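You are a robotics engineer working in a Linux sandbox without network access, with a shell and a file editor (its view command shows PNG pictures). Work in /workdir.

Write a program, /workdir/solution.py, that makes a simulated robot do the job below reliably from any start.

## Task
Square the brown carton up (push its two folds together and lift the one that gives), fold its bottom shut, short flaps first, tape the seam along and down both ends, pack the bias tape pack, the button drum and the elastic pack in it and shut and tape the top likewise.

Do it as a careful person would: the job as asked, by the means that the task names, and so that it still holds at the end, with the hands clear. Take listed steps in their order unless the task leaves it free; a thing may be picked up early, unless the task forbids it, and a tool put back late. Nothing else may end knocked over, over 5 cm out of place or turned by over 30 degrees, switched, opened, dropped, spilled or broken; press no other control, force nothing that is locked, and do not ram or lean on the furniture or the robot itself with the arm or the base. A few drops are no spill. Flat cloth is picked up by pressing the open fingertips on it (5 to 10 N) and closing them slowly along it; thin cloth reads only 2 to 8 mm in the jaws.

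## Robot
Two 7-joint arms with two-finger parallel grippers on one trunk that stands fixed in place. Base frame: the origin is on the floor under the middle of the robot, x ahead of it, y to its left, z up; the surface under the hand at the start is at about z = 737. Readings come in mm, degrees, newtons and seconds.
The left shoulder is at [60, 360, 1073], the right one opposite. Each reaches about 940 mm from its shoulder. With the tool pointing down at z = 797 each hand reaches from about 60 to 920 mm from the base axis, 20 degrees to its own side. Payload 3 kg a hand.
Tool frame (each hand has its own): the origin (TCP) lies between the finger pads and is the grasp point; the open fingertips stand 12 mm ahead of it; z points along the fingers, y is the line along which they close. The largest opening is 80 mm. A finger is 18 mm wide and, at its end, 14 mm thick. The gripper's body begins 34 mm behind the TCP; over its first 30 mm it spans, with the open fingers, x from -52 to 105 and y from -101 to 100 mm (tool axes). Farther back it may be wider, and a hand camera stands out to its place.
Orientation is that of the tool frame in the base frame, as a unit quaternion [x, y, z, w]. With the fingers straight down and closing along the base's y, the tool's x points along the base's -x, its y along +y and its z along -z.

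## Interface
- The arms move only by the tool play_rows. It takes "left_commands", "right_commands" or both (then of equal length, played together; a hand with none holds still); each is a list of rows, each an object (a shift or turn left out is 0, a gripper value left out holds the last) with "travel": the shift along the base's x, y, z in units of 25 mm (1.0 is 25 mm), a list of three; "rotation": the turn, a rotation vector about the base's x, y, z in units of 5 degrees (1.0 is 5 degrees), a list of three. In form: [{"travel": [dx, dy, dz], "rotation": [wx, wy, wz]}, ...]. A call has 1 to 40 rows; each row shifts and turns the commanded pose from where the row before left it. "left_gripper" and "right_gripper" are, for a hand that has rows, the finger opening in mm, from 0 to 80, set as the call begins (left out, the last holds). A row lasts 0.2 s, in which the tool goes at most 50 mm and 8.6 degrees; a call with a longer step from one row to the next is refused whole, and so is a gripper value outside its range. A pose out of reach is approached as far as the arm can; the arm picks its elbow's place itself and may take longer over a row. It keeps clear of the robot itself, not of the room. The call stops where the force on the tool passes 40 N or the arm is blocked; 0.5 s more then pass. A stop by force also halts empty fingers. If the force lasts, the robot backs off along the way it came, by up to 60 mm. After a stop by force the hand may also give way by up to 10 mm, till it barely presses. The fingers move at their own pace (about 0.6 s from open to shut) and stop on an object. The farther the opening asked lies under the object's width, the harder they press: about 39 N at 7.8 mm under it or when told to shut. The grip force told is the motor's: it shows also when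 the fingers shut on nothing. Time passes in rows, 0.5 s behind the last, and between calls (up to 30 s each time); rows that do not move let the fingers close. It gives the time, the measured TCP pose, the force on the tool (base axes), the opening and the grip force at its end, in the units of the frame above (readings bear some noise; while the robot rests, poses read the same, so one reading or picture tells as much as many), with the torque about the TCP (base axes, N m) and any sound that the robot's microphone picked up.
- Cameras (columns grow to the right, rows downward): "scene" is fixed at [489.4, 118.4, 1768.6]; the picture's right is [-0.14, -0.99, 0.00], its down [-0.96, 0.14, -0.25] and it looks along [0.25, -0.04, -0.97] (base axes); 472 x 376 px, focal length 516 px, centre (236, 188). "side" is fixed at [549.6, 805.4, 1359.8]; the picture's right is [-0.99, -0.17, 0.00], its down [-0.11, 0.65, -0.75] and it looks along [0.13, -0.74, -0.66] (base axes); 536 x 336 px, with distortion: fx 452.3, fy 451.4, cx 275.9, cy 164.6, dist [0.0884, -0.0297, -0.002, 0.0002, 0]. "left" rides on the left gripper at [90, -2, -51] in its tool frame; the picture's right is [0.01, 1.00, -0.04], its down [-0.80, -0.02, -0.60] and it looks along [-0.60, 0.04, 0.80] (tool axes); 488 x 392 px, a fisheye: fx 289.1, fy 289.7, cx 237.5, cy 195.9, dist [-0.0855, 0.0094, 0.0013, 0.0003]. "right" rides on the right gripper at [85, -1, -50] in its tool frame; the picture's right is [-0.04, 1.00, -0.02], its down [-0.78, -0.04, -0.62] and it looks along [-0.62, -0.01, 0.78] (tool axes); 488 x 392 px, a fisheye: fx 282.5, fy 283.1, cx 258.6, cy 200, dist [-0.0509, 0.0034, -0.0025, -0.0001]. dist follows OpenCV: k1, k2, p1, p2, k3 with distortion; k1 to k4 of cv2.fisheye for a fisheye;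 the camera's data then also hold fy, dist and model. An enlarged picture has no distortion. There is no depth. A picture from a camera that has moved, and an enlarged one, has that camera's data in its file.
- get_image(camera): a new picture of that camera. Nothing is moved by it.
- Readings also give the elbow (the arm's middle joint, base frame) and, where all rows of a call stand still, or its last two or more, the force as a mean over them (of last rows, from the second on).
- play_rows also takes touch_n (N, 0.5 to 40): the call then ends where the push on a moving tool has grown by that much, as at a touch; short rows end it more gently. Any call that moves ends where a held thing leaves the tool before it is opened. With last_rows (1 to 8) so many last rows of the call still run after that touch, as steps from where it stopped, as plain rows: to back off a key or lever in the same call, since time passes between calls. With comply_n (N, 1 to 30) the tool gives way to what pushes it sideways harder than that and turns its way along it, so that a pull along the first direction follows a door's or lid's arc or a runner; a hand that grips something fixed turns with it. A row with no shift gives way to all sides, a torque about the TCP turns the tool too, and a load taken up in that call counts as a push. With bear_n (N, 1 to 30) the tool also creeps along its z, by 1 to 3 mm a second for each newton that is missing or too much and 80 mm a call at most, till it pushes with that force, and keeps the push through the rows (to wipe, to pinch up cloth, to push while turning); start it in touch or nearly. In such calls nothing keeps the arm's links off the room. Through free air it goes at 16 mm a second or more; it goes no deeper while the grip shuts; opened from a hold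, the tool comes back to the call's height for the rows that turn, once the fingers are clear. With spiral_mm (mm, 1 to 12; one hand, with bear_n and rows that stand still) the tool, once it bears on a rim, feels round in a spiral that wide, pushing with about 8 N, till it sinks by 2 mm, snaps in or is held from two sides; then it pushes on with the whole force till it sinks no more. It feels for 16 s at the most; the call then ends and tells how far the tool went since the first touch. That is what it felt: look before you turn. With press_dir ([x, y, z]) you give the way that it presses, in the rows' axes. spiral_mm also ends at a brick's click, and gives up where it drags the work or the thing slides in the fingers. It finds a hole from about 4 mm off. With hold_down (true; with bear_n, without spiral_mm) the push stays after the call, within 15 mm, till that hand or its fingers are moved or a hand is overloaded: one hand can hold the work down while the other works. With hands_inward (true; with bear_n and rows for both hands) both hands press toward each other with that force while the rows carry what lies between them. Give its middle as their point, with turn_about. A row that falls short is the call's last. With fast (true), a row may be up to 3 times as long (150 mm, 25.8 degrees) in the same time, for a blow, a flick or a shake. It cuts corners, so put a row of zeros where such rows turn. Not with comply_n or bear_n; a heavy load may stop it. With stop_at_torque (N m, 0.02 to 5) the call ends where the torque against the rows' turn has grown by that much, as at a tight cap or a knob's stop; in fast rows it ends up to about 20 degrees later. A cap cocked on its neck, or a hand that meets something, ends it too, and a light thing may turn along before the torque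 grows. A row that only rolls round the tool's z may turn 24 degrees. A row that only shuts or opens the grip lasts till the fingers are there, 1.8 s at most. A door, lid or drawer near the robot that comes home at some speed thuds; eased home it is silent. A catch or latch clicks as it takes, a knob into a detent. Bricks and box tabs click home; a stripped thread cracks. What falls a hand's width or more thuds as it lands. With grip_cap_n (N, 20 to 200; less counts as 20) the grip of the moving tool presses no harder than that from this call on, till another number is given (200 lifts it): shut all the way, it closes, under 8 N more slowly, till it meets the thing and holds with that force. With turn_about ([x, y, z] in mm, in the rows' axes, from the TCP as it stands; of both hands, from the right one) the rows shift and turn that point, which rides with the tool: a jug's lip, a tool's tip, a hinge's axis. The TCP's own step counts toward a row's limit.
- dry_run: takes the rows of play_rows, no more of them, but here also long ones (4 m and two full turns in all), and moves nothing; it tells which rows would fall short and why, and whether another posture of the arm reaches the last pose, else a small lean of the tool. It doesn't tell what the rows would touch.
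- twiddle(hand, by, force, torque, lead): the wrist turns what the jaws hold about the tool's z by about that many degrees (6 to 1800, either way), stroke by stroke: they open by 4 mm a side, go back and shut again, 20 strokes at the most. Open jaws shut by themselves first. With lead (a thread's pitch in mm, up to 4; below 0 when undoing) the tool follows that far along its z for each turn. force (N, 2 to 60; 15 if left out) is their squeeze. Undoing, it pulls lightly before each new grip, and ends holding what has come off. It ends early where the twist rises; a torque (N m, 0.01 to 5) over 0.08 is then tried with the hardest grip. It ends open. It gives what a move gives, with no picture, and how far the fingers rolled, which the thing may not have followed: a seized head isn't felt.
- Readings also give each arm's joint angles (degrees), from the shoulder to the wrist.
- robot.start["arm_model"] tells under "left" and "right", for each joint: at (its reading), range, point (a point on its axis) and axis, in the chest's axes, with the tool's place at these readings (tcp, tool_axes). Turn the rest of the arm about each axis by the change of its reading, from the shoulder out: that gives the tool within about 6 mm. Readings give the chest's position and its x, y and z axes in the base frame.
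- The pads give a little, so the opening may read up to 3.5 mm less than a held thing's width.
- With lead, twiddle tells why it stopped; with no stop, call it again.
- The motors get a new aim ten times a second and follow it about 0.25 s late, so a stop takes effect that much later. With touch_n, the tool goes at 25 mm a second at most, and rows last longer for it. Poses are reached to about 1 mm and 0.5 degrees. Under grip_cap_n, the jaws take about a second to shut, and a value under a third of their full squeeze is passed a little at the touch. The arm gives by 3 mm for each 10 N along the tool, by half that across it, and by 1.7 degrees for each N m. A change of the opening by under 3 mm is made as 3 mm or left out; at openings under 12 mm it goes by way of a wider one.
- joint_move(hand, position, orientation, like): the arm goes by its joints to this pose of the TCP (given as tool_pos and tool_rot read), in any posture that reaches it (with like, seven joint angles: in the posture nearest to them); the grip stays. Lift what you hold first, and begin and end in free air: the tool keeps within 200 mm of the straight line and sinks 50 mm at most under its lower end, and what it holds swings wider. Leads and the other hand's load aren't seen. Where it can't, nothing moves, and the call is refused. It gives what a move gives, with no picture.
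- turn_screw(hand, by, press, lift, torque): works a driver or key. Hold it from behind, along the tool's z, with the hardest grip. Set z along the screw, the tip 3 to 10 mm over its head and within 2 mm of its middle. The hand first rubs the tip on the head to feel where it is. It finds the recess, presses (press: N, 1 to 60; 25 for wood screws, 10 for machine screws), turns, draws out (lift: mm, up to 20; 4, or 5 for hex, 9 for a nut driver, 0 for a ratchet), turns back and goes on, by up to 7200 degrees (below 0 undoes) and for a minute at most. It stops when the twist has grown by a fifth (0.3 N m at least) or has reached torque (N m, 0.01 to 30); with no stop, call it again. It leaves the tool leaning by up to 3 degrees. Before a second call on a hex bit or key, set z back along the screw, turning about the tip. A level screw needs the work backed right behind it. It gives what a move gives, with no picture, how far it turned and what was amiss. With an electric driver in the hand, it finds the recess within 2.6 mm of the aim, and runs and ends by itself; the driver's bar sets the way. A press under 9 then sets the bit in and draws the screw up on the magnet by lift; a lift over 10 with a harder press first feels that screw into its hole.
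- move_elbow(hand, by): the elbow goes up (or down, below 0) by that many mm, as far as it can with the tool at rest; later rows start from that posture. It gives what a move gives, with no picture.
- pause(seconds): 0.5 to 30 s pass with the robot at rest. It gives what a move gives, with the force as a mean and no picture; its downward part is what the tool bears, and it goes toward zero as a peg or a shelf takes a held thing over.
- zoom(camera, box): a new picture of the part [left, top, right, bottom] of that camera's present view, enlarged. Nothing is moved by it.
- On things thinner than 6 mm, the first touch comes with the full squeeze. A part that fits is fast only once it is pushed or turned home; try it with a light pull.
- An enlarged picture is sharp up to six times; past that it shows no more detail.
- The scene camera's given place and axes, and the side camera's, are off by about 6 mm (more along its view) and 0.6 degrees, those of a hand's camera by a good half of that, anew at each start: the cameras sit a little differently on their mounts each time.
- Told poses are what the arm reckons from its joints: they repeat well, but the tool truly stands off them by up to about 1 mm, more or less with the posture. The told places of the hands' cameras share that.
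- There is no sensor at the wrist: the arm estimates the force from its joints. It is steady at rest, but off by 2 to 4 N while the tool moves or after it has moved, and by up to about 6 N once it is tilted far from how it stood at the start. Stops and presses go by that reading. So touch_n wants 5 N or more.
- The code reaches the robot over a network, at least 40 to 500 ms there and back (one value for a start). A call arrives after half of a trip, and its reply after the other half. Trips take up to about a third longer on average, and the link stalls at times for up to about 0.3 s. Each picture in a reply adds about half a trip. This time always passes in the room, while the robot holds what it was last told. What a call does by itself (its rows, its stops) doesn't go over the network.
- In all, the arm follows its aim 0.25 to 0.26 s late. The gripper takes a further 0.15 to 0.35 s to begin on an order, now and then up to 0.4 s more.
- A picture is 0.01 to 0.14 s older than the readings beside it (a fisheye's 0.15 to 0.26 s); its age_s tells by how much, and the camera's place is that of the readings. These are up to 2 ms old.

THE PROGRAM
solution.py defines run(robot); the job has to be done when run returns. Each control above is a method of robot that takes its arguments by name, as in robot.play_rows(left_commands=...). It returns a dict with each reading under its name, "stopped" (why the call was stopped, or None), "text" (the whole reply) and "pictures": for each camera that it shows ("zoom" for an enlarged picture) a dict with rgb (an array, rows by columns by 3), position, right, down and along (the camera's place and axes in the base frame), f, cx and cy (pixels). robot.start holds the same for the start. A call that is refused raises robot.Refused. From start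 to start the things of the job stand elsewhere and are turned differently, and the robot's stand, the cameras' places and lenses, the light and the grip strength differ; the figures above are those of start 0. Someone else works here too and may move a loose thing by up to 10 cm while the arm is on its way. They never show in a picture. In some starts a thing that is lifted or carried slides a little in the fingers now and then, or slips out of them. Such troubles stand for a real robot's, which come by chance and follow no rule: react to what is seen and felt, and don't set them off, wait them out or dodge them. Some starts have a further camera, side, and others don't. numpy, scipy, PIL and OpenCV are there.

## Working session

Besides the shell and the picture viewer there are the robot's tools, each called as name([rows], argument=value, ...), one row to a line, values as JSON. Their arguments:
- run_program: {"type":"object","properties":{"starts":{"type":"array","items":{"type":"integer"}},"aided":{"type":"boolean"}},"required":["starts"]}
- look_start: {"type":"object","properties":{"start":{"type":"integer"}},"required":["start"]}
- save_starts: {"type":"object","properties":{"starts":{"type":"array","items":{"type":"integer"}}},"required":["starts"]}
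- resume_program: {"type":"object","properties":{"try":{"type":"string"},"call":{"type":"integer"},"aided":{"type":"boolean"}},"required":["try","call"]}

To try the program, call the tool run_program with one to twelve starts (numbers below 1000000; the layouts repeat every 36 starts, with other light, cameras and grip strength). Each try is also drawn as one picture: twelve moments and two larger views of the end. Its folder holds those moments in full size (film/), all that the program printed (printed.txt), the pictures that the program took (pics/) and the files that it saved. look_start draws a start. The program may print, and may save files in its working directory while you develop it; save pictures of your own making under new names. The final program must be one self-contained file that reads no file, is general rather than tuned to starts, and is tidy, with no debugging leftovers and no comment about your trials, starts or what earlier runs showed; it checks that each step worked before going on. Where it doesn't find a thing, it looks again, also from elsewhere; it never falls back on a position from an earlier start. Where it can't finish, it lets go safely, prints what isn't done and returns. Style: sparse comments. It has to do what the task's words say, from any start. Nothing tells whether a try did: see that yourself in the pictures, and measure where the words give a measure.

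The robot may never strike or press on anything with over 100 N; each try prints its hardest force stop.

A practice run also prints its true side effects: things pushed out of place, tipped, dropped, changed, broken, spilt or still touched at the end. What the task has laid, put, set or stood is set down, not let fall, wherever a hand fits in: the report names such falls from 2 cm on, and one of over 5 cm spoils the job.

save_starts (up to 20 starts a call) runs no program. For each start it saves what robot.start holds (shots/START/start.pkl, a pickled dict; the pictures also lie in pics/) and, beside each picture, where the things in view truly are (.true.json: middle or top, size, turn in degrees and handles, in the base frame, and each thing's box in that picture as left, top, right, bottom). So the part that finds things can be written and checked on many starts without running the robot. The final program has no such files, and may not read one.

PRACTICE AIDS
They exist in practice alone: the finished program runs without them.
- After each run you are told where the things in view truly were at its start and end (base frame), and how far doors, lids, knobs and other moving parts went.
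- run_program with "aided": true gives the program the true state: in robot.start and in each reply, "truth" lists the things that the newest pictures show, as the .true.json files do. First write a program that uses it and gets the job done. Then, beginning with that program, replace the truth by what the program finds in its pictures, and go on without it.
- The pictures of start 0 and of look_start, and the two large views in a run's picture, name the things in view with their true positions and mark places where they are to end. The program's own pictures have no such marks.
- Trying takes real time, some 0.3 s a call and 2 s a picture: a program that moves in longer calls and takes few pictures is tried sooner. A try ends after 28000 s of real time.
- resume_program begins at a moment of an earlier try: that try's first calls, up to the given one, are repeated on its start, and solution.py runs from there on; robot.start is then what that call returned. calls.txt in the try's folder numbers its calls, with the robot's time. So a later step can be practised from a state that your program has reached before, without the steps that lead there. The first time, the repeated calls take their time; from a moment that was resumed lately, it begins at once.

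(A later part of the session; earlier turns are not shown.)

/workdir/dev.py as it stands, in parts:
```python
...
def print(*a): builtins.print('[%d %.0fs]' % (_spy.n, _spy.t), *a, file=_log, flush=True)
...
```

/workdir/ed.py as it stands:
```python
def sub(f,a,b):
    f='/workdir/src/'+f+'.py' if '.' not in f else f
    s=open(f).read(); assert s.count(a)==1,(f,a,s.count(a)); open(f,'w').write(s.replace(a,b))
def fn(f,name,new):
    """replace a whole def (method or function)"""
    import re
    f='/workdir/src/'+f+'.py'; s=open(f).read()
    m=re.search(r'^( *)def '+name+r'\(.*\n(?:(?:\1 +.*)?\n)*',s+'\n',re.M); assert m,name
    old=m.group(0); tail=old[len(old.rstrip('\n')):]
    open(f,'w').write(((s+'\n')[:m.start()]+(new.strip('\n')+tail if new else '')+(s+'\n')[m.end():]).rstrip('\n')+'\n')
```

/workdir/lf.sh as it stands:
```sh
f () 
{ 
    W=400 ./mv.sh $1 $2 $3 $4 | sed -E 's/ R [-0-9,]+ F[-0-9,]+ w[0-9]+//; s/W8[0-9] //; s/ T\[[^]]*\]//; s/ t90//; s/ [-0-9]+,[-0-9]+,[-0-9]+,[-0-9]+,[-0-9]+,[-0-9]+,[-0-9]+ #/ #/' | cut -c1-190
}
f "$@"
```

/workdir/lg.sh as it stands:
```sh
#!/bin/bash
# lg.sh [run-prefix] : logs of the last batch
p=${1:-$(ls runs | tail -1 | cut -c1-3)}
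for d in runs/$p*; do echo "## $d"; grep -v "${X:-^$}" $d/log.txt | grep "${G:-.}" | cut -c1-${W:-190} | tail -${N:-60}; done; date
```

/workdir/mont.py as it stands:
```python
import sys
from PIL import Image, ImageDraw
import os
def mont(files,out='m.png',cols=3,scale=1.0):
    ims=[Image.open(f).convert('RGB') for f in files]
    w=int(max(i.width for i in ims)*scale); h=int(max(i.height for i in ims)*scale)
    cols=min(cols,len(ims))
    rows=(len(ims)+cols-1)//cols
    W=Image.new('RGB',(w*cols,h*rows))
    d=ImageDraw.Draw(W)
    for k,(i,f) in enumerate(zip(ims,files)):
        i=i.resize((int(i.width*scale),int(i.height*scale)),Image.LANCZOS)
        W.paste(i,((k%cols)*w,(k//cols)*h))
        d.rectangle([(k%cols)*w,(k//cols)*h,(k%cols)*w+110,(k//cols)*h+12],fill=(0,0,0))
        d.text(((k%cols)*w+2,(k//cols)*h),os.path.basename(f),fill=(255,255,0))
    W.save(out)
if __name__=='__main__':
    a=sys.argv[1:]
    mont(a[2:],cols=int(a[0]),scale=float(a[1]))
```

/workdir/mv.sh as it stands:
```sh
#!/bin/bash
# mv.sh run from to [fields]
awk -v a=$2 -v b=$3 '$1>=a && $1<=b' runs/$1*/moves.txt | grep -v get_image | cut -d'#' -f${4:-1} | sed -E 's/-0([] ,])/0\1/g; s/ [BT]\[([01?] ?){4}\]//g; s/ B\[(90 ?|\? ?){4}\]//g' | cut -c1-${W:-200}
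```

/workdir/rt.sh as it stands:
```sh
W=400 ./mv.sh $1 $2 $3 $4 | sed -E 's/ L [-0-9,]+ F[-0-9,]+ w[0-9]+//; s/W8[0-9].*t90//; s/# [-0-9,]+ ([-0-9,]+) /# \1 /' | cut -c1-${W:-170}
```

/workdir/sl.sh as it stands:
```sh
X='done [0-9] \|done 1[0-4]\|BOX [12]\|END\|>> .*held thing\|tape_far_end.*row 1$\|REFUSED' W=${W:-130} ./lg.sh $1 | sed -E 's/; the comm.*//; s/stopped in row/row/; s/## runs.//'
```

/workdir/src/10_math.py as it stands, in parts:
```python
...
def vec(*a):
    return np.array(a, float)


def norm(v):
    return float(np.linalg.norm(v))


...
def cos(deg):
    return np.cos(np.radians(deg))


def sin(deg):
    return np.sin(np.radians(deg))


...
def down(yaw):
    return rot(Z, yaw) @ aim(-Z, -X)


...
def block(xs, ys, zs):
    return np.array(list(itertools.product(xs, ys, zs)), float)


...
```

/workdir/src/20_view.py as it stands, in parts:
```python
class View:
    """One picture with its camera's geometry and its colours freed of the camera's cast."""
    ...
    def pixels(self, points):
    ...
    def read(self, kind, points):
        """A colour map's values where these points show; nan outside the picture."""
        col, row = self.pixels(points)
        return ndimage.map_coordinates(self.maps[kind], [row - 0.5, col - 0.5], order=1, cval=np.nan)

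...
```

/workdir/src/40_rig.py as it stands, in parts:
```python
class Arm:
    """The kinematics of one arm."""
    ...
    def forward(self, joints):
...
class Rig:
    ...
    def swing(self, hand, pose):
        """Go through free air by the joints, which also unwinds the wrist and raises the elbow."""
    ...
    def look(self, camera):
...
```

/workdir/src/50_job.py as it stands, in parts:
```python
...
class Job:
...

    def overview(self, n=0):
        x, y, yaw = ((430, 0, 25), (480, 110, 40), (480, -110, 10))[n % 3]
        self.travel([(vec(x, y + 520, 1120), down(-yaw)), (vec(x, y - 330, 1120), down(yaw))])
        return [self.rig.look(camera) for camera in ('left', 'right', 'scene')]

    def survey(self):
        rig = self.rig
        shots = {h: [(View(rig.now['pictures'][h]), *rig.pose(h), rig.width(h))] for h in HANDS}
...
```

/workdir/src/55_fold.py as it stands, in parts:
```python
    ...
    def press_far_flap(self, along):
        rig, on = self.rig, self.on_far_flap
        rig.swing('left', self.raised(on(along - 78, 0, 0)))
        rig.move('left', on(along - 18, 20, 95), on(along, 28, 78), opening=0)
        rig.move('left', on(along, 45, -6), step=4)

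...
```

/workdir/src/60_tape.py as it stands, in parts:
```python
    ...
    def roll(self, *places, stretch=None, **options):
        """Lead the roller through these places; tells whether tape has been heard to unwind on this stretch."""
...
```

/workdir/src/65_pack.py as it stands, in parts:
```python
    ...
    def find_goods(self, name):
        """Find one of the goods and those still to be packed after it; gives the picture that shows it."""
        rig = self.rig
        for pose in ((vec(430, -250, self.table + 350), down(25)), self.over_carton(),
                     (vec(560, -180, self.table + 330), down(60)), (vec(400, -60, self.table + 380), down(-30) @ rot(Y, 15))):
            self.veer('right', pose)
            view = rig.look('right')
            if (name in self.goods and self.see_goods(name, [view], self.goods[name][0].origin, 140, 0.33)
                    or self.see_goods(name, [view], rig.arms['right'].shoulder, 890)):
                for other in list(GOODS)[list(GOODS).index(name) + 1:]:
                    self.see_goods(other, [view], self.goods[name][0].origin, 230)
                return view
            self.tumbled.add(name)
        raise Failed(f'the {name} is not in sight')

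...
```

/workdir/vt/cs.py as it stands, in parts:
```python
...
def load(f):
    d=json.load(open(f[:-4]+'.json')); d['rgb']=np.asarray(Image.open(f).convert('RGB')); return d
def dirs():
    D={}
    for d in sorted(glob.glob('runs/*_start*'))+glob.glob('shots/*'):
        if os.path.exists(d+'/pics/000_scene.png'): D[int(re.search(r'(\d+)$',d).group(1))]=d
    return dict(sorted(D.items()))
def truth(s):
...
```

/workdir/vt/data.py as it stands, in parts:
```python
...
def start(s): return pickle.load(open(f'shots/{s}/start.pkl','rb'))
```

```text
truly, at the start (base frame, mm): bias tape pack middle [678.0, -198.0, 769.0], turned -152.0 degrees; brown carton inside top [623.0, 252.0, 820.0], turned -118.0 degrees; button drum middle [616.0, -156.0, 770.0], turned 163.0 degrees; elastic pack middle [713.0, -125.0, 767.0], turned 1.0 degrees; brown carton right wall middle [575.0, 68.0, 746.0], turned to 2.0 degrees (shut 90.0, open 0.0); brown carton right bottom flap middle [500.0, 108.0, 746.0], turned to -0.0 degrees (shut 90.0, open 0.0); brown carton back wall middle [592.0, 99.0, 753.0], turned to 178.0 degrees (shut 90.0, open 0.0); order board middle [667.0, -172.0, 747.0], turned -85.0 degrees; brown carton back bottom flap middle [513.0, 141.0, 753.0], turned to 0.0 degrees (shut 90.0, open 0.0); brown carton back top flap middle [670.0, 57.0, 753.0], turned to 0.0 degrees (shut 90.0, open 0.0); brown carton left bottom flap middle [604.0, 302.0, 750.0], turned to 0.0 degrees (shut 90.0, open 0.0); brown carton left wall middle [679.0, 262.0, 750.0], turned to 2.0 degrees (shut 90.0, open 0.0); brown carton front bottom flap middle [584.0, 273.0, 743.0], turned to 0.0 degrees (shut 90.0, open 0.0); brown carton left top flap middle [754.0, 222.0, 750.0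], turned to 0.0 degrees (shut 90.0, open 0.0); brown carton front top flap middle [741.0, 189.0, 743.0], turned to 0.0 degrees (shut 90.0, open 0.0); red tape gun middle [686.0, 508.0, 771.0], turned 2.0 degrees
truly, at the end (base frame, mm): brown carton middle [408.0, -15.0, 868.0], turned 18.0 degrees; bias tape pack middle [678.0, -198.0, 769.0], turned -152.0 degrees; brown carton inside top [385.0, 58.0, 913.0], turned 18.0 degrees; button drum middle [616.0, -156.0, 770.0], turned 163.0 degrees; elastic pack middle [713.0, -125.0, 767.0], turned 1.0 degrees; brown carton front bottom flap middle [397.0, 22.0, 919.0], turned to 90.0 degrees (shut 90.0, open 0.0); red tape gun middle [527.0, 386.0, 974.0], turned -11.0 degrees; brown carton right bottom flap middle [457.0, 84.0, 915.0], turned to 89.7 degrees (shut 90.0, open 0.0); brown carton back bottom flap middle [379.0, 97.0, 919.0], turned to 89.7 degrees (shut 90.0, open 0.0); brown carton left bottom flap middle [318.0, 35.0, 915.0], turned to 89.7 degrees (shut 90.0, open 0.0); brown carton right wall middle [494.0, 94.0, 868.0], turned to 87.5 degrees (shut 90.0, open 0.0); brown carton back wall middle [367.0, 133.0, 868.0], turned to 92.5 degrees (shut 90.0, open 0.0); brown carton front top flap middle [408.0, -15.0, 779.0], turned to -0.2 degrees (shut 90.0, open 0.0); brown carton left wall middle [281.0, 25.0, 868.0], turned to 87.5 degrees (shut 90.0, open 0.0); brown carton right top flap middle [494.0, 94.0, 783.0], turned to -0.0 degrees (shut 90.0, open 0.0); brown carton back top flap middle [367.0, 133.0, 779.0], turned to 1.3 degrees (shut 90.0, open 0.0)
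truly, parts that move: brown carton right wall turns from 90 (shut) to 0 (open) degrees: 2 at the start, 2 to 91.5 on the way, 87.5 at the end; brown carton right bottom flap turns from 90 (shut) to 0 (open) degrees: -0 at the start, -0 to 90.4 on the way, 89.7 at the end; brown carton back wall turns from 90 (shut) to 0 (open) degrees: 178 at the start, 88.5 to 178 on the way, 92.5 at the end; brown carton back bottom flap turns from 90 (shut) to 0 (open) degrees: 0 at the start, 0 to 90.3 on the way, 89.7 at the end; brown carton back top flap turns from 90 (shut) to 0 (open) degrees: 0 at the start, -1.1 to 4.7 on the way, 1.3 at the end; brown carton left bottom flap turns from 90 (shut) to 0 (open) degrees: 0 at the start, 0 to 100 on the way, 89.7 at the end; brown carton left wall turns from 90 (shut) to 0 (open) degrees: 2 at the start, 2 to 91.5 on the way, 87.5 at the end; brown carton front bottom flap turns from 90 (shut) to 0 (open) degrees: 0 at the start, -0.1 to 90.3 on the way, 90 at the end
```

```bash
cd /workdir && W=150 bash sl.sh 092 | grep -v '^\[.*\] *FG' | cut -c1-150 | head -90
```

```text
092_start101
092_start103
[263 591s] Packing the elastic pack stopped: the fingers missed the elastic pack
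092_start112
[253 539s] Packing the elastic pack stopped: the fingers missed the elastic pack
092_start61
[99 212s] >> press_far_flap left hand out of reach, approached as far as the arm can: row 3 (row 3: the arm would meet the other arm; short by 25.0 mm
[99 212s] FAILED 5 fold the long bottom flaps Failed('a pose is out of reach') W88 B[85 88 -0 46] T[0 -0 -0 1] box 548,39,858 y15 t90 go:549 < _split:
092_start66
092_start70
[206 416s] Packing the bias tape pack stopped: row 5 (right hand): the held thing left the tool
[366 733s] Taping stopped: row 14 (left hand): the held thing left the tool
[377 749s] ACT grip_gun [272. 154.] 42 plate
092_start71
092_start74
092_start79
092_start83
[1 3s] >> overview the right forearm leant on something, up to 6 N
092_start85
092_start91
[145 307s] Taping stopped: the tape gun has left its place in the fingers
[150 323s] Taping stopped: row 9 (left hand): the held thing left the tool
[164 345s] ACT grip_gun [253. 261.] -94 plate
[176 372s] >> roll left hand out of reach, approached as far as the arm can: row 2 (row 2: joint 4 at its end (1 is at the shoulder); short by 6.0 mm 
[176 372s] Taping stopped: a pose is out of reach
[196 417s] ACT grip_gun [ 77. 273.] -15 plate
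[208 443s] >> roll left hand out of reach, approached as far as the arm can: row 4 (row 4: joint 4 at its end (1 is at the shoulder); short by 9.0 mm 
[208 443s] Taping stopped: a pose is out of reach
[228 490s] ACT grip_gun [ 84. 273.] -15 plate
[236 507s] >> veer left hand out of reach, approached as far as the arm can: row 3 (row 3: joint 5, 6 at its end (1 is at the shoulder); short by 12.0
[236 507s] Taping stopped: a pose is out of reach
[238 509s] >> lay_gun left hand out of reach, approached as far as the arm can: row 1 (row 1: joint 5, 6 at its end (1 is at the shoulder); short by 1
[238 509s] Taping stopped: a pose is out of reach
[240 512s] >> lay_gun left hand out of reach, approached as far as the arm can: row 1 (row 1: joint 5, 6 at its end (1 is at the shoulder); short by 1
[240 512s] Taping stopped: a pose is out of reach
[240 512s] FAILED 6 tape the bottom Failed('taping fails again and again') W88 B[90 90 90 90] T[? -0 -0 1] box 388,59,868 y18 t90 insist:665 < tape:13
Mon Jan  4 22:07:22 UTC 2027
```

```bash
cd /workdir && grep -h 'done 0' runs/0{89,92}_start61/log.txt | sed 's/.*t0//'; W=300 ./mv.sh 092_start61 93 99 1,2 | sed -E 's/ F[-0-9,]+//g; s/W8[0-9].*#/#/'; W=300 ./mv.sh 089_start61 90 104 1,2 | grep 'tow\|press_far' | sed -E 's/ F[-0-9,]+//g; s/W8[0-9].*#/#/'; echo; W=300 ./mv.sh 092_start83 1 2 1,2; python3 -c "
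import pickle; S=pickle.load(open('shots/83/start.pkl','rb')); print(S['right_tool_pos'],S['right_elbow'],S['right_joint angles'])"; python3 mont.py 2 0.9 shots/83/pics/000_side.png $(ls runs/092_start83/film/* | head -1)
```

```text
[14 14s] done 0 find the carton and the tape gun W2 B[0 ? 0 0] T[0 ? 0 0] (380.0,30.0,-84.0,733.2) (470.0,30.0,-90.0,733.2) (550.0,40.0,15.0,733.2)
[14 15s] done 0 find the carton and the tape gun W2 B[0 ? 0 0] T[0 ? 0 0] (380.0,30.0,-84.0,732.8) (400.0,10.0,-90.0,732.8) (550.0,40.0,15.0,732.8)
93 fold_short_flaps L 474,270,1032 w22 R 430,-86,1009 w80 # -11,-1,-4,143,71,92,36 24,-10,12,140,3,50,35 
94 take_near_flap L 474,270,1032 w22 R 318,-68,1012 w44 # -11,-1,-4,143,71,92,36 43,-23,6,152,3,51,-43 
95 take_near_flap L 474,270,1032 w22 R 318,-68,972 w44 # -11,-1,-4,143,71,92,36 43,-19,6,155,3,44,-43 
96 pinch L 474,270,1032 w22 R 318,-68,972 w3 # -11,-1,-4,143,71,92,36 43,-19,6,155,3,44,-43 
97 tow L 474,270,1032 w22 R 645,-15,972 w3 # -11,-1,-4,143,71,92,36 33,28,-3,94,2,58,-165 
98 press_far_flap L 420,81,1032 w22 R 645,-15,972 w3 # 40,-22,1,158,50,16,13 33,28,-3,94,2,58,-165 
99 press_far_flap L 484,77,1023 w0 R 645,-15,972 w3 # 40,-11,-5,147,54,17,4 33,28,-3,94,2,58,-165 
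97 tow L 545,291,1033 w22 R 646,-15,972 w3 # -11,10,-5,129,72,93,39 23,28,9,94,-5,58,-162 
98 press_far_flap L 420,81,1032 w22 R 645,-14,972 w3 # 40,-22,1,157,51,16,12 23,28,8,94,-5,58,-161 
99 press_far_flap L 503,74,1007 w0 R 645,-14,972 w3 # 40,-6,-6,144,58,17,0 23,28,9,94,-5,58,-161 
100 press_far_flap L 507,59,926 w0 R 645,-14,972 w3 # 42,7,-4,138,86,14,-26 23,28,9,94,-5,58,-162 

1 overview L 430,520,1120 F-2,-1,0 w80 R 431,-329,1119 F-1,0,0 w80 W? flat 678,223,747 y-94 t0 the right forearm leant on something, up to 6 N # -3,-29,-18,139,-9,69,-40 23,-35,-16,143,-9,71,-12 
[408.3, -37.4, 1089.7] [56.9, -346.2, 1399.0] [32.8, -13.5, 9.5, 130.6, 2.5, 62.7, 40.7]
```

View /workdir/m.png

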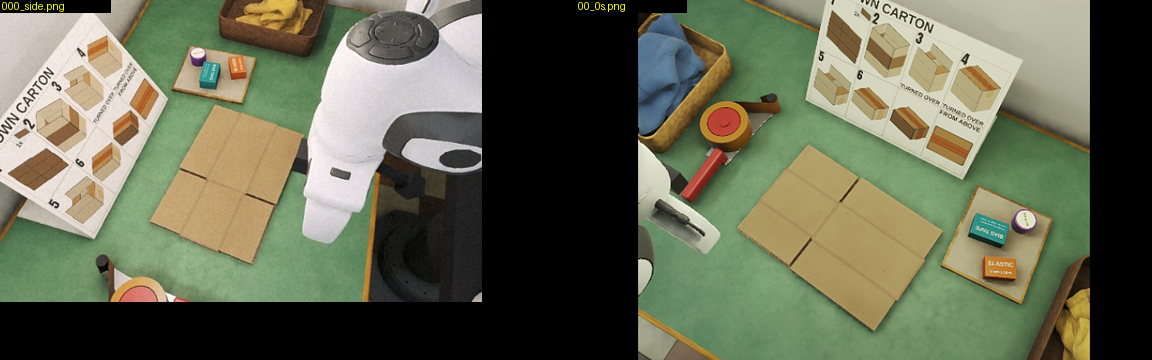

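```bash
cd /workdir && grep -H 'leant' runs/*/log.txt | cut -c6-150 | tail -12; python3 - <<'E'
import pickle,numpy as np,kin
S=pickle.load(open('shots/83/start.pkl','rb'))
for c in ('scene','side'): print(c,S['pictures'][c]['position'])
print(S['left_tool_pos'],S['left_elbow'],S['left_joint angles'])
import glob
R=[]
for f in glob.glob('shots/*/start.pkl'):
    S=pickle.load(open(f,'rb')); R.append((np.linalg.norm(np.subtract(S['left_tool_pos'],S['right_tool_pos'])),int(f.split('/')[1]),*S['left_tool_pos'],*S['right_tool_pos']))
R=np.array(sorted(R)).round().astype(int); print(R[:5]); print(R.min(0),R.max(0))
E
head -qn1 runs/092*/moves.txt | cut -d'#' -f2 | tr '\n' ';'; python3 mont.py 2 0.9 runs/092_start83/pics/00[34]*.png
```

```text
031_start0/log.txt:   >> the right forearm leant on something, up to 47 N | hardest press of base, trunk or arm so far: 47 N | stopped in row 3 (
031_start0/log.txt:   >> the right forearm leant on something, up to 48 N | hardest press of base, trunk or arm so far: 48 N | stopped in row 2 (
031_start0/log.txt:   >> the right forearm leant on something, up to 36 N | hardest press of base, trunk or arm so far: 48 N
031_start0/log.txt:   >> the right forearm leant on something, up to 13 N | hardest press of base, trunk or arm so far: 48 N
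072_start37/log.txt:[208 482s] >> set_down the right forearm leant on something, up to 12 N
072_start37/log.txt:[209 484s] >> set_down the right forearm leant on something, up to 15 N
072_start37/log.txt:[210 487s] >> set_down the right forearm leant on something, up to 8 N
080_start47/log.txt:[161 402s] >> turn_over the right wrist leant on something, up to 46 N | stopped in row 5 (right hand): the arm was blocked (
086_start47/log.txt:[320 757s] >> drag_gun the left forearm leant on something, up to 10 N
088_start61/log.txt:[266 527s] >> veer the right forearm leant on something, up to 50 N | stopped in row 8 (right hand): the arm was blocked
088_start61/log.txt:[267 528s] >> lift_hands the right forearm leant on something, up to 44 N | stopped in row 2 (right hand): the arm was blocke
092_start83/log.txt:[1 3s] >> overview the right forearm leant on something, up to 6 N
scene [ 423.5    6.5 1765.7]
side [ 522.3  667.6 1608.8]
[480.4, 372.7, 1090.0] [13.1, 363.0, 1396.1] [0.4, -23.0, -1.9, 139.7, -0.9, 63.2, -1.0]
[[ 346   93  453  284 1094  407  -57 1070]
 [ 347   85  479  204 1059  509 -134 1125]
 [ 351   17  483  280 1087  406  -61 1057]
 [ 371   98  557  225 1050  536 -145 1063]
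 [ 373   88  480  313 1096  482  -56 1039]]
[ 346    0  399  131  988  406 -388  982] [ 589  115  640  418 1145  680  -37 1146]
 -7,-28,-14,139,-7,69,-42 14,-34,-8,144,-5,70,-16 ; -5,-29,-17,139,-8,69,-41 10,-34,-5,144,-3,70,-18 ; -2,-29,-19,139,-9,69,-40 11,-34,-6,144,-3,70,-17 ; 4,-30,-23,139,-12,70,-38 3,-33,1,144,1,70,-21 ; -1,-29,-20,139,-10,69,-39 10,-34,-5,144,-3,70,-18 ; -4,-29,-17,139,-8,69,-41 13,-34,-7,144,-4,70,-17 ; -6,-29,-16,139,-8,69,-42 14,-34,-8,144,-5,70,-16 ; -5,-29,-16,139,-8,69,-41 9,-34,-4,144,-2,70,-18 ; -7,-28,-15,139,-7,69,-42 9,-34,-4,144,-2,70,-19 ; -3,-29,-18,139,-9,69,-40 23,-35,-16,143,-9,71,-12 ; 1,-30,-21,139,-11,70,-39 16,-34,-10,144,-5,70,-16 ; -4,-29,-17,139,-9,69,-41 20,-35,-13,144,-8,70,-14 ;
```

View /workdir/m.png

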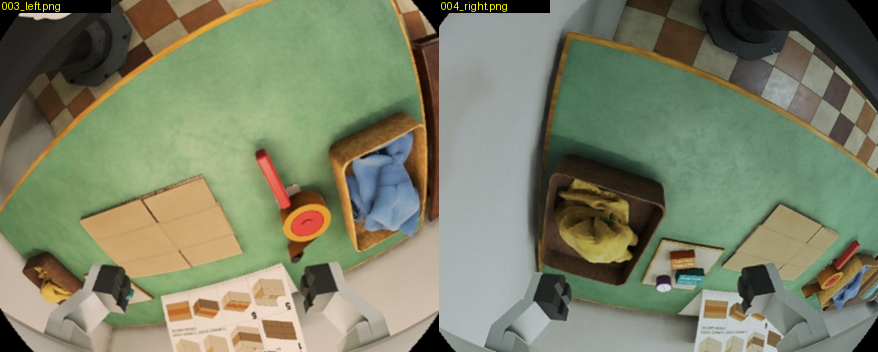

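```bash
cd /workdir && cat > vt/wall.py <<'E'
from cs import *
import pickle
exec(open('/workdir/src/40_rig.py').read())
W={}
xs=np.arange(420,800,20); ys=np.arange(-950,-300,3)
for s,d in dirs().items():
    try: T=truth(s)
    except KeyError: continue
    f=(glob.glob(f'{d}/pics/004_right.png') or [f'{d}/pics/000_right.png'])[0]
    v=View(load(f)); G=block(np.arange(200,1000,3),ys,[T['z']]).reshape(-1,len(ys),3)
    m=ndimage.binary_opening(np.nan_to_num(v.read('table',G))>0.6,iterations=2)
    lab,n=ndimage.label(m)
    if not n: continue
    m=lab==1+np.argmax(ndimage.sum(m,lab,range(1,n+1)))
    h=cv2.convexHull(G[m][:,:2].astype(np.float32))[:,0]; e=np.roll(h,-1,0)-h; L=np.linalg.norm(e,axis=1)
    near=[i for i in range(len(h)) if abs(e[i,1])>3*abs(e[i,0]) and h[i,0]<550]
    if not near: continue
    i=max(near,key=lambda i:L[i]); n=e[i]/L[i]*np.sign(e[i,1])
    W.setdefault(s%36,[]).append((np.degrees(np.arctan2(-n[0],n[1])),(h@n).min()))
W={k:np.median(v,0) for k,v in W.items()}
pickle.dump(W,open('walls.pkl','wb'))
def gap(k,p): a,d=W[k]; return p[...,:2]@vec(-sin(a),cos(a))-d
print(sorted((round(gap(k,vec(60,-360))),k,round(W[k][0])) for k in W)[:12])
E
PYTHONPATH=$PYTHONPATH:vt python3 vt/wall.py; cat > vt/wall2.py <<'E'
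from cs import *
import pickle
exec(open('/workdir/src/40_rig.py').read())
W=pickle.load(open('walls.pkl','rb')); S=pickle.load(open('shots/0/start.pkl','rb')); arm=Arm(S['arm_model']['right'],vec(*S['chest position']))
def gap(k,p): a,d=W[k]; return p[...,:2]@vec(-sin(a),cos(a))-d
best={}
for d in sorted(sum((glob.glob(f'runs/{p}*') for p in sys.argv[1:]),[])):
    s=int(d.split('start')[1])
    for l in open(d+'/moves.txt'):
        if '#' not in l: continue
        q=vec(*map(float,l.split('#')[1].split()[1].split(','))); pos,turn,ax,pts=arm.forward(q)
        P=np.array([pts[3],pts[3]+ax[3]*60,pts[3]-ax[3]*60,pts[4],pts[5],pts[6]])
        g=min(gap(k,P).min() for k in W); own=gap(s%36,P).min() if s%36 in W else 999
        if 'right forearm leant' in l or 'right wrist leant' in l: print('LEANT',d,l.split()[:2],round(own))
        best.setdefault(l.split()[1],[]).append((round(g),round(own),d[5:],l.split()[0]))
for k,v in sorted(best.items(),key=lambda kv:min(kv[1]))[:12]: print(k,min(v),'median',np.median([x[0] for x in v]),'own',min(x[1] for x in v))
E
PYTHONPATH=$PYTHONPATH:vt python3 vt/wall2.py 092 089 088_start61
```

```text
[(58, 28, -14), (66, 15, -7), (75, 34, -16), (88, 31, -14), (113, 4, -11), (137, 6, -8), (140, 3, -2), (143, 8, 2), (146, 24, 0), (149, 11, 3), (153, 0, -6), (156, 21, 1)]
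LEANT runs/088_start61 ['266', 'veer'] -19
LEANT runs/088_start61 ['267', 'lift_hands'] -16
LEANT runs/092_start83 ['1', 'overview'] 29
veer (-211, -19, '088_start61', '266') median 117.0 own -52
lift_hands (-209, -16, '088_start61', '267') median 116.0 own -16
overview (-84, 29, '092_start83', '1') median -51.5 own -42
fold_short_flaps (-72, 107, '092_start61', '75') median 153.0 own -8
watch (-56, 81, '089_start66', '11') median 59.0 own 12
stand_up (-21, 158, '088_start61', '61') median 80.5 own 25
take_near_flap (-5, 175, '092_start61', '94') median 119.0 own 85
L (-4, 144, '092_start71', '366') median 48.0 own 29
tape (7, 158, '092_start71', '157') median 97.0 own 28
pinch (14, 194, '092_start61', '96') median 166.5 own 102
turn_over (35, 227, '089_start61', '187') median 106.0 own 79
pick (42, 238, '089_start61', '218') median 133.0 own 126
```

```bash
cd /workdir && cat >> vt/wall2.py <<'E'
L=sorted((x[1],k,x[2],x[3]) for k,v in best.items() for x in v)
seen=set()
for g,k,d,c in L:
    if (k,d) not in seen and g<45: seen.add((k,d)); print(g,k,d,c,end='; ')
E
PYTHONPATH=$PYTHONPATH:vt python3 vt/wall2.py 092 089 088 | tail -1; python3 mont.py 4 0.6 runs/089_start64/pics/004*.png runs/092_start70/pics/004*.png runs/092_start103/pics/004*.png $(ls runs/*start51/pics/004*.png | tail -1)
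```

```text
-52 veer 089_start64 228; -43 veer 092_start70 215; -42 overview 089_start70 1; -42 overview 092_start70 1; -38 overview 089_start64 1; -23 overview 089_start67 1; -19 veer 088_start61 266; -19 veer 089_start67 205; -18 overview 092_start103 1; -17 veer 092_start103 210; -16 lift_hands 088_start61 267; -8 fold_short_flaps 089_start64 75; -4 veer 092_start112 262; 7 overview 092_start112 1; 12 fold_short_flaps 089_start70 63; 12 watch 089_start64 224; 13 fold_short_flaps 092_start70 279; 25 stand_up 089_start64 62; 26 fold_short_flaps 089_start67 74; 26 fold_short_flaps 092_start103 295; 28 tape 089_start64 166; 29 L 089_start64 380; 29 overview 092_start83 1; 31 watch 092_start70 191; 43 overview 088_start60 1; 44 set_down 088_start47 228; 44 watch 089_start70 58; 
```

View /workdir/m.png

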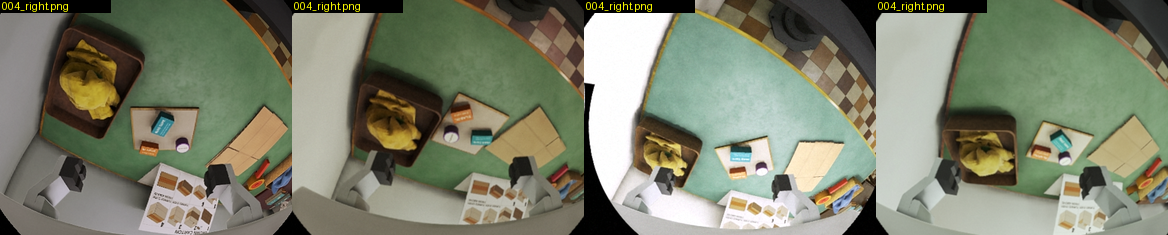

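```bash
cd /workdir && cat > vt/wall3.py <<'E'
from cs import *
import pickle
W=pickle.load(open('walls.pkl','rb'))
ims=[]
for d in ('092_start70','089_start64','092_start83','092_start61'):
    s=int(d.split('start')[1]); T=truth(s)
    v=View(load(glob.glob(f'runs/{d}/pics/004_right.png')[0]))
    xs=np.arange(1100,-200,-4); ys=np.arange(300,-900,-4)
    G=block(xs,ys,[T['z']]).reshape(len(xs),len(ys),3); c,r=v.pixels(G)
    im=cv2.remap(v.pic['rgb'],c.astype(np.float32),r.astype(np.float32),cv2.INTER_LINEAR)
    px=lambda p:(int((300-p[1])/4),int((1100-p[0])/4))
    a,dd=W[s%36]; n=vec(-sin(a),cos(a)); t=vec(n[1],-n[0])
    cv2.line(im,px(n*dd-300*t),px(n*dd+1100*t),(255,0,0),1); cv2.circle(im,px((60,-360)),4,(0,0,255),-1); cv2.circle(im,px((0,0)),4,(0,0,255),-1)
    ims.append(im)
Image.fromarray(np.hstack(ims)).save('m.png')
E
PYTHONPATH=$PYTHONPATH:vt python3 vt/wall3.py
```

```text
(no output)
```

View /workdir/m.png

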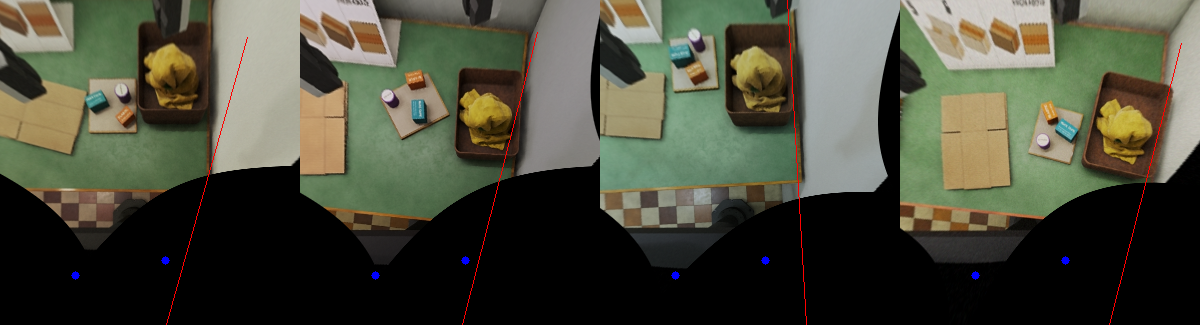

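```bash
cd /workdir && sed -i "s/^W=pickle.load(open('walls.pkl','rb')); /W={k:(a,-505*cos(a)-60*sin(a)) for k,a in enumerate((3,0,-9))}; /" vt/wall2.py && PYTHONPATH=$PYTHONPATH:vt python3 vt/wall2.py 092 089 | head -13 | cut -c1-80; for x in "089_start64 228" "092_start112 262" "092_start61 75" "092_start70 215"; do set -- $x; W=300 ./mv.sh $1 $(($2-1)) $(($2+1)) 1,2 | sed -E 's/ F[-0-9,]+//g; s/W[0-9?]+ .*#/#/'; done
```

```text
LEANT runs/092_start83 ['1', 'overview'] 999
watch (-56, 999, '089_start66', '11') median 121.0 own 90
overview (6, 999, '092_start83', '1') median 40.0 own 46
fold_short_flaps (20, 999, '092_start61', '75') median 204.0 own 79
veer (27, 999, '092_start112', '262') median 158.0 own 42
stand_up (62, 999, '092_start61', '68') median 121.0 own 90
lift_hands (68, 999, '092_start83', '244') median 163.0 own 138
L (72, 999, '092_start71', '366') median 122.5 own 113
turn_over (77, 999, '089_start61', '176') median 140.0 own 98
take_near_flap (79, 999, '092_start61', '94') median 174.5 own 151
pick (87, 999, '089_start61', '218') median 163.0 own 144
tape (87, 999, '092_start71', '157') median 148.5 own 106
pinch (93, 999, '092_start61', '96') median 209.0 own 164
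228 veer L 460,332,1033 w60 R 429,-251,1083 w59 # 2,-23,2,149,1,54,-87 23,-30,-6,147,-4,62,-6 
262 veer L 519,375,1036 w60 R 430,-251,1084 w58 # -2,-13,0,138,0,54,-92 27,-30,-10,146,-5,63,-5 
74 fold_short_flaps L 359,225,1052 w40 R 400,-225,1032 w40 # -11,-26,-2,165,72,89,40 21,-30,0,154,0,56,-69 
75 fold_short_flaps L 359,225,1052 w40 R 356,-227,1052 w40 # -11,-26,-2,165,72,89,40 23,-40,1,159,1,62,24 
76 fold_short_flaps L 358,144,915 w0 R 356,-149,979 w40 # -1,1,7,162,92,76,16 27,-25,9,159,5,46,32 
215 veer L 469,332,1048 w60 R 430,-248,1099 w0 # 3,-22,1,146,0,57,-86 26,-30,-9,144,-5,66,-4 
```

```bash
cd /workdir && cat > e1.py <<'E'
from ed import *
fn('50_job','overview','''
    def overview(self, n=0):
        x, left, right, yaw = ((430, 520, -320, 25), (480, 630, -220, 40), (500, 410, -330, 10))[n]
        self.rig.swing('right', (vec(x + 40, right, 1120), down(yaw)))
        self.rig.swing('left', (vec(x, left, 1120), down(-yaw)))
        return [self.rig.look(camera) for camera in ('left', 'right', 'scene')]
''')
sub('65_pack',"vec(430, -250, self.table + 350)","vec(475, -240, self.table + 340)")
sub('55_fold',"rig, on = self.rig, self.on_far_flap\n","rig, on, start = self.rig, self.on_far_flap, max(along - 35, -92)\n")
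sub('55_fold',"on(along - 18, 20, 95), on(along, 28, 78)","on(start - 18, 20, 95), on(start, 28, 78)")
E
PYTHONPATH=$PYTHONPATH:. python3 e1.py; (bash lf.sh 092_start91 139 150 1,2,4; bash lf.sh 092_start91 169 184 1,2,4;  bash lf.sh 092_start91 205 208 1,2,4; bash lf.sh 092_start91 222 238 1,2) | sed -E 's/ F[-0-9,]+//; s/,86[0-9] y/ y/; s/left hand out of reach, approached as far as the arm can/OOR/; s/ c-[-0-9,]+ h[-0-9,]+//; s/ M[-0-9,]+//' | cut -c1-130
```

```text
139 roll L 659,138,1014 w22 box 388,60 y18  # -17,28,23,110,80,76,112 # piv17 pry10
140 roll L 668,140,997 w22 box 388,60 y18  # -17,32,22,107,79,77,117 # piv17 pry11
141 roll L 653,137,996 w22 box 388,60 y18 heard: rip # -17,30,22,110,80,77,115 # piv16 pry8
142 roll L 653,138,979 w22 box 388,60 y18 heard: rip # -17,32,22,110,80,76,114 # piv17 pry9
143 roll L 653,137,960 w22 box 388,60 y18 heard: rip # -17,34,22,110,80,76,112 # piv16 pry8
144 tape_far_end L 653,138,956 w22 box 388,60 y18  # -17,35,22,109,80,76,112 # piv17 pry9
145 roll L 669,141,955 w34 box 388,60 y18 heard: snap # -16,37,21,105,78,77,114 # piv12 pry-17
146 give_up_gun L 670,141,955 w34 box 388,60 y18  # -16,37,21,106,79,76,114 # piv12 pry-17
147 lay_gun L 613,350,1123 w22 box 388,60 y18  # -16,-1,17,112,0,69,90 # piv60 pry11
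148 veer L 636,278,1122 w22 box 388,60 y18  # -3,-8,11,131,10,28,-14 # c16,17,132 h8,0,39 piv95 pry11
149 lay_gun L 621,282,1040 w0 box 388,59 y18 stopped in row 9 (left hand): the held thing left the tool # -2,-4,10,138,13,18,-18 #
150 lay_gun L 621,282,1040 w0 box 388,60 y18  # -2,-4,10,138,13,18,-18 # 
169 grip_gun L 544,368,776 w22 box 388,59 y18  # 10,26,-12,133,48,32,-138 # piv18 pry11
170 grip_gun L 545,386,877 w22 box 388,59 y18  # 11,11,-18,136,33,41,-126 # piv18 pry11
171 lift_hands L 544,387,976 w22 box 388,59 y18  # 11,-1,-19,135,22,52,-116 # piv18 pry11
172 veer L 655,490,976 w22 box 388,59 y18  # 20,12,-32,127,7,24,-15 # piv19 pry11
173 roll L 368,294,1043 w22 box 388,59 y18  # 8,-42,-32,172,62,63,51 # piv19 pry10
176 roll L 361,280,1042 w22 box 388,60 y18 OOR: row 2 (row 2: joint 4 at its end (1 is at the shoulder); short by 6.0 mm and
177 give_up_gun L 361,279,1042 w22 box 388,59 y18  # -8,-40,-13,174,72,72,48 # piv19 pry11
178 lay_gun L 360,282,1122 w22 box 388,59 y18  # -20,-53,27,151,22,79,101 # piv19 pry10
179 veer L 635,277,1122 w22 box 388,59 y18  # -6,-8,13,130,10,30,-14 # piv20 pry11
180 lay_gun L 394,341,791 w22 box 388,59 y18  # -9,9,8,166,-15,3,-1 # piv6 pry11
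181 lay_gun L 392,342,776 w22 box 388,59 y18  # -5,12,3,165,-18,2,1 # piv0 pry10
182 lay_gun L 392,342,776 w50 box 388,59 y18  # -4,13,2,165,-18,3,2 # 
183 lay_gun L 391,342,820 w50 box 388,59 y18  # -13,1,16,168,-3,12,-10 # 
184 give_up_gun L 392,341,820 w62 box 388,59 y18  # -13,1,16,167,-3,12,-9 # 
205 roll L 373,296,1043 w22 box 388,60 y18  # -69,-45,42,168,85,110,39 # piv22 pry10
208 roll L 358,264,1043 w22 box 388,59 y18 OOR: row 4 (row 4: joint 4 at its end (1 is at the shoulder); short by 9.0 mm and
222 look_for_gun L 450,350,1122 w62 box 388,59 y18  # 1,-18,0,128,1,88,1 17,6,23,137,57,36,-113 
225 veer L 383,344,1121 w56 box 388,59 y18  # 5,-56,-3,162,1,56,-13 17,6,23,137,57,36,-113 
226 hover L 382,345,905 w56 box 388,59 y18  # -40,-37,61,173,79,30,-66 17,6,23,137,57,36,-113 
229 reach_handle L 380,345,820 w56 box 388,59 y18  # -83,-19,105,163,114,17,-102 17,6,23,137,57,36,-113 
230 reach_handle L 380,345,776 w56 box 388,59 y18  # -93,-34,119,161,125,29,-105 17,6,23,137,57,36,-113 
231 grip_gun L 380,345,776 w30 box 388,59 y18  # -93,-34,119,161,125,29,-105 17,6,23,137,57,36,-113 
232 grip_gun L 397,341,776 w30 box 388,59 y18  # -95,-36,120,158,123,29,-102 17,6,23,137,57,36,-113 
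233 grip_gun L 397,340,776 w22 box 388,59 y18  # -95,-36,120,158,122,29,-102 17,6,23,137,57,36,-113 
234 grip_gun L 378,345,876 w22 box 388,60 y18  # -97,13,112,158,127,-15,-132 17,6,23,137,57,36,-113 
235 lift_hands L 449,342,976 w22 box 388,59 y18  # -95,15,105,135,156,-33,-168 17,6,23,137,57,36,-113 
236 veer L 496,376,977 w22 box 388,59 y18 OOR: row 3 (row 3: joint 5, 6 at its end (1 is at the shoulder); short by 12.0 mm a
237 give_up_gun L 496,376,977 w22 box 388,59 y18  # -68,11,71,126,163,-33,-177 17,6,23,137,57,36,-113 
238 lay_gun L 496,375,978 w22 box 388,59 y18 OOR: row 1 (row 1: joint 5, 6 at its end (1 is at the shoulder); short by 15.0 m
```

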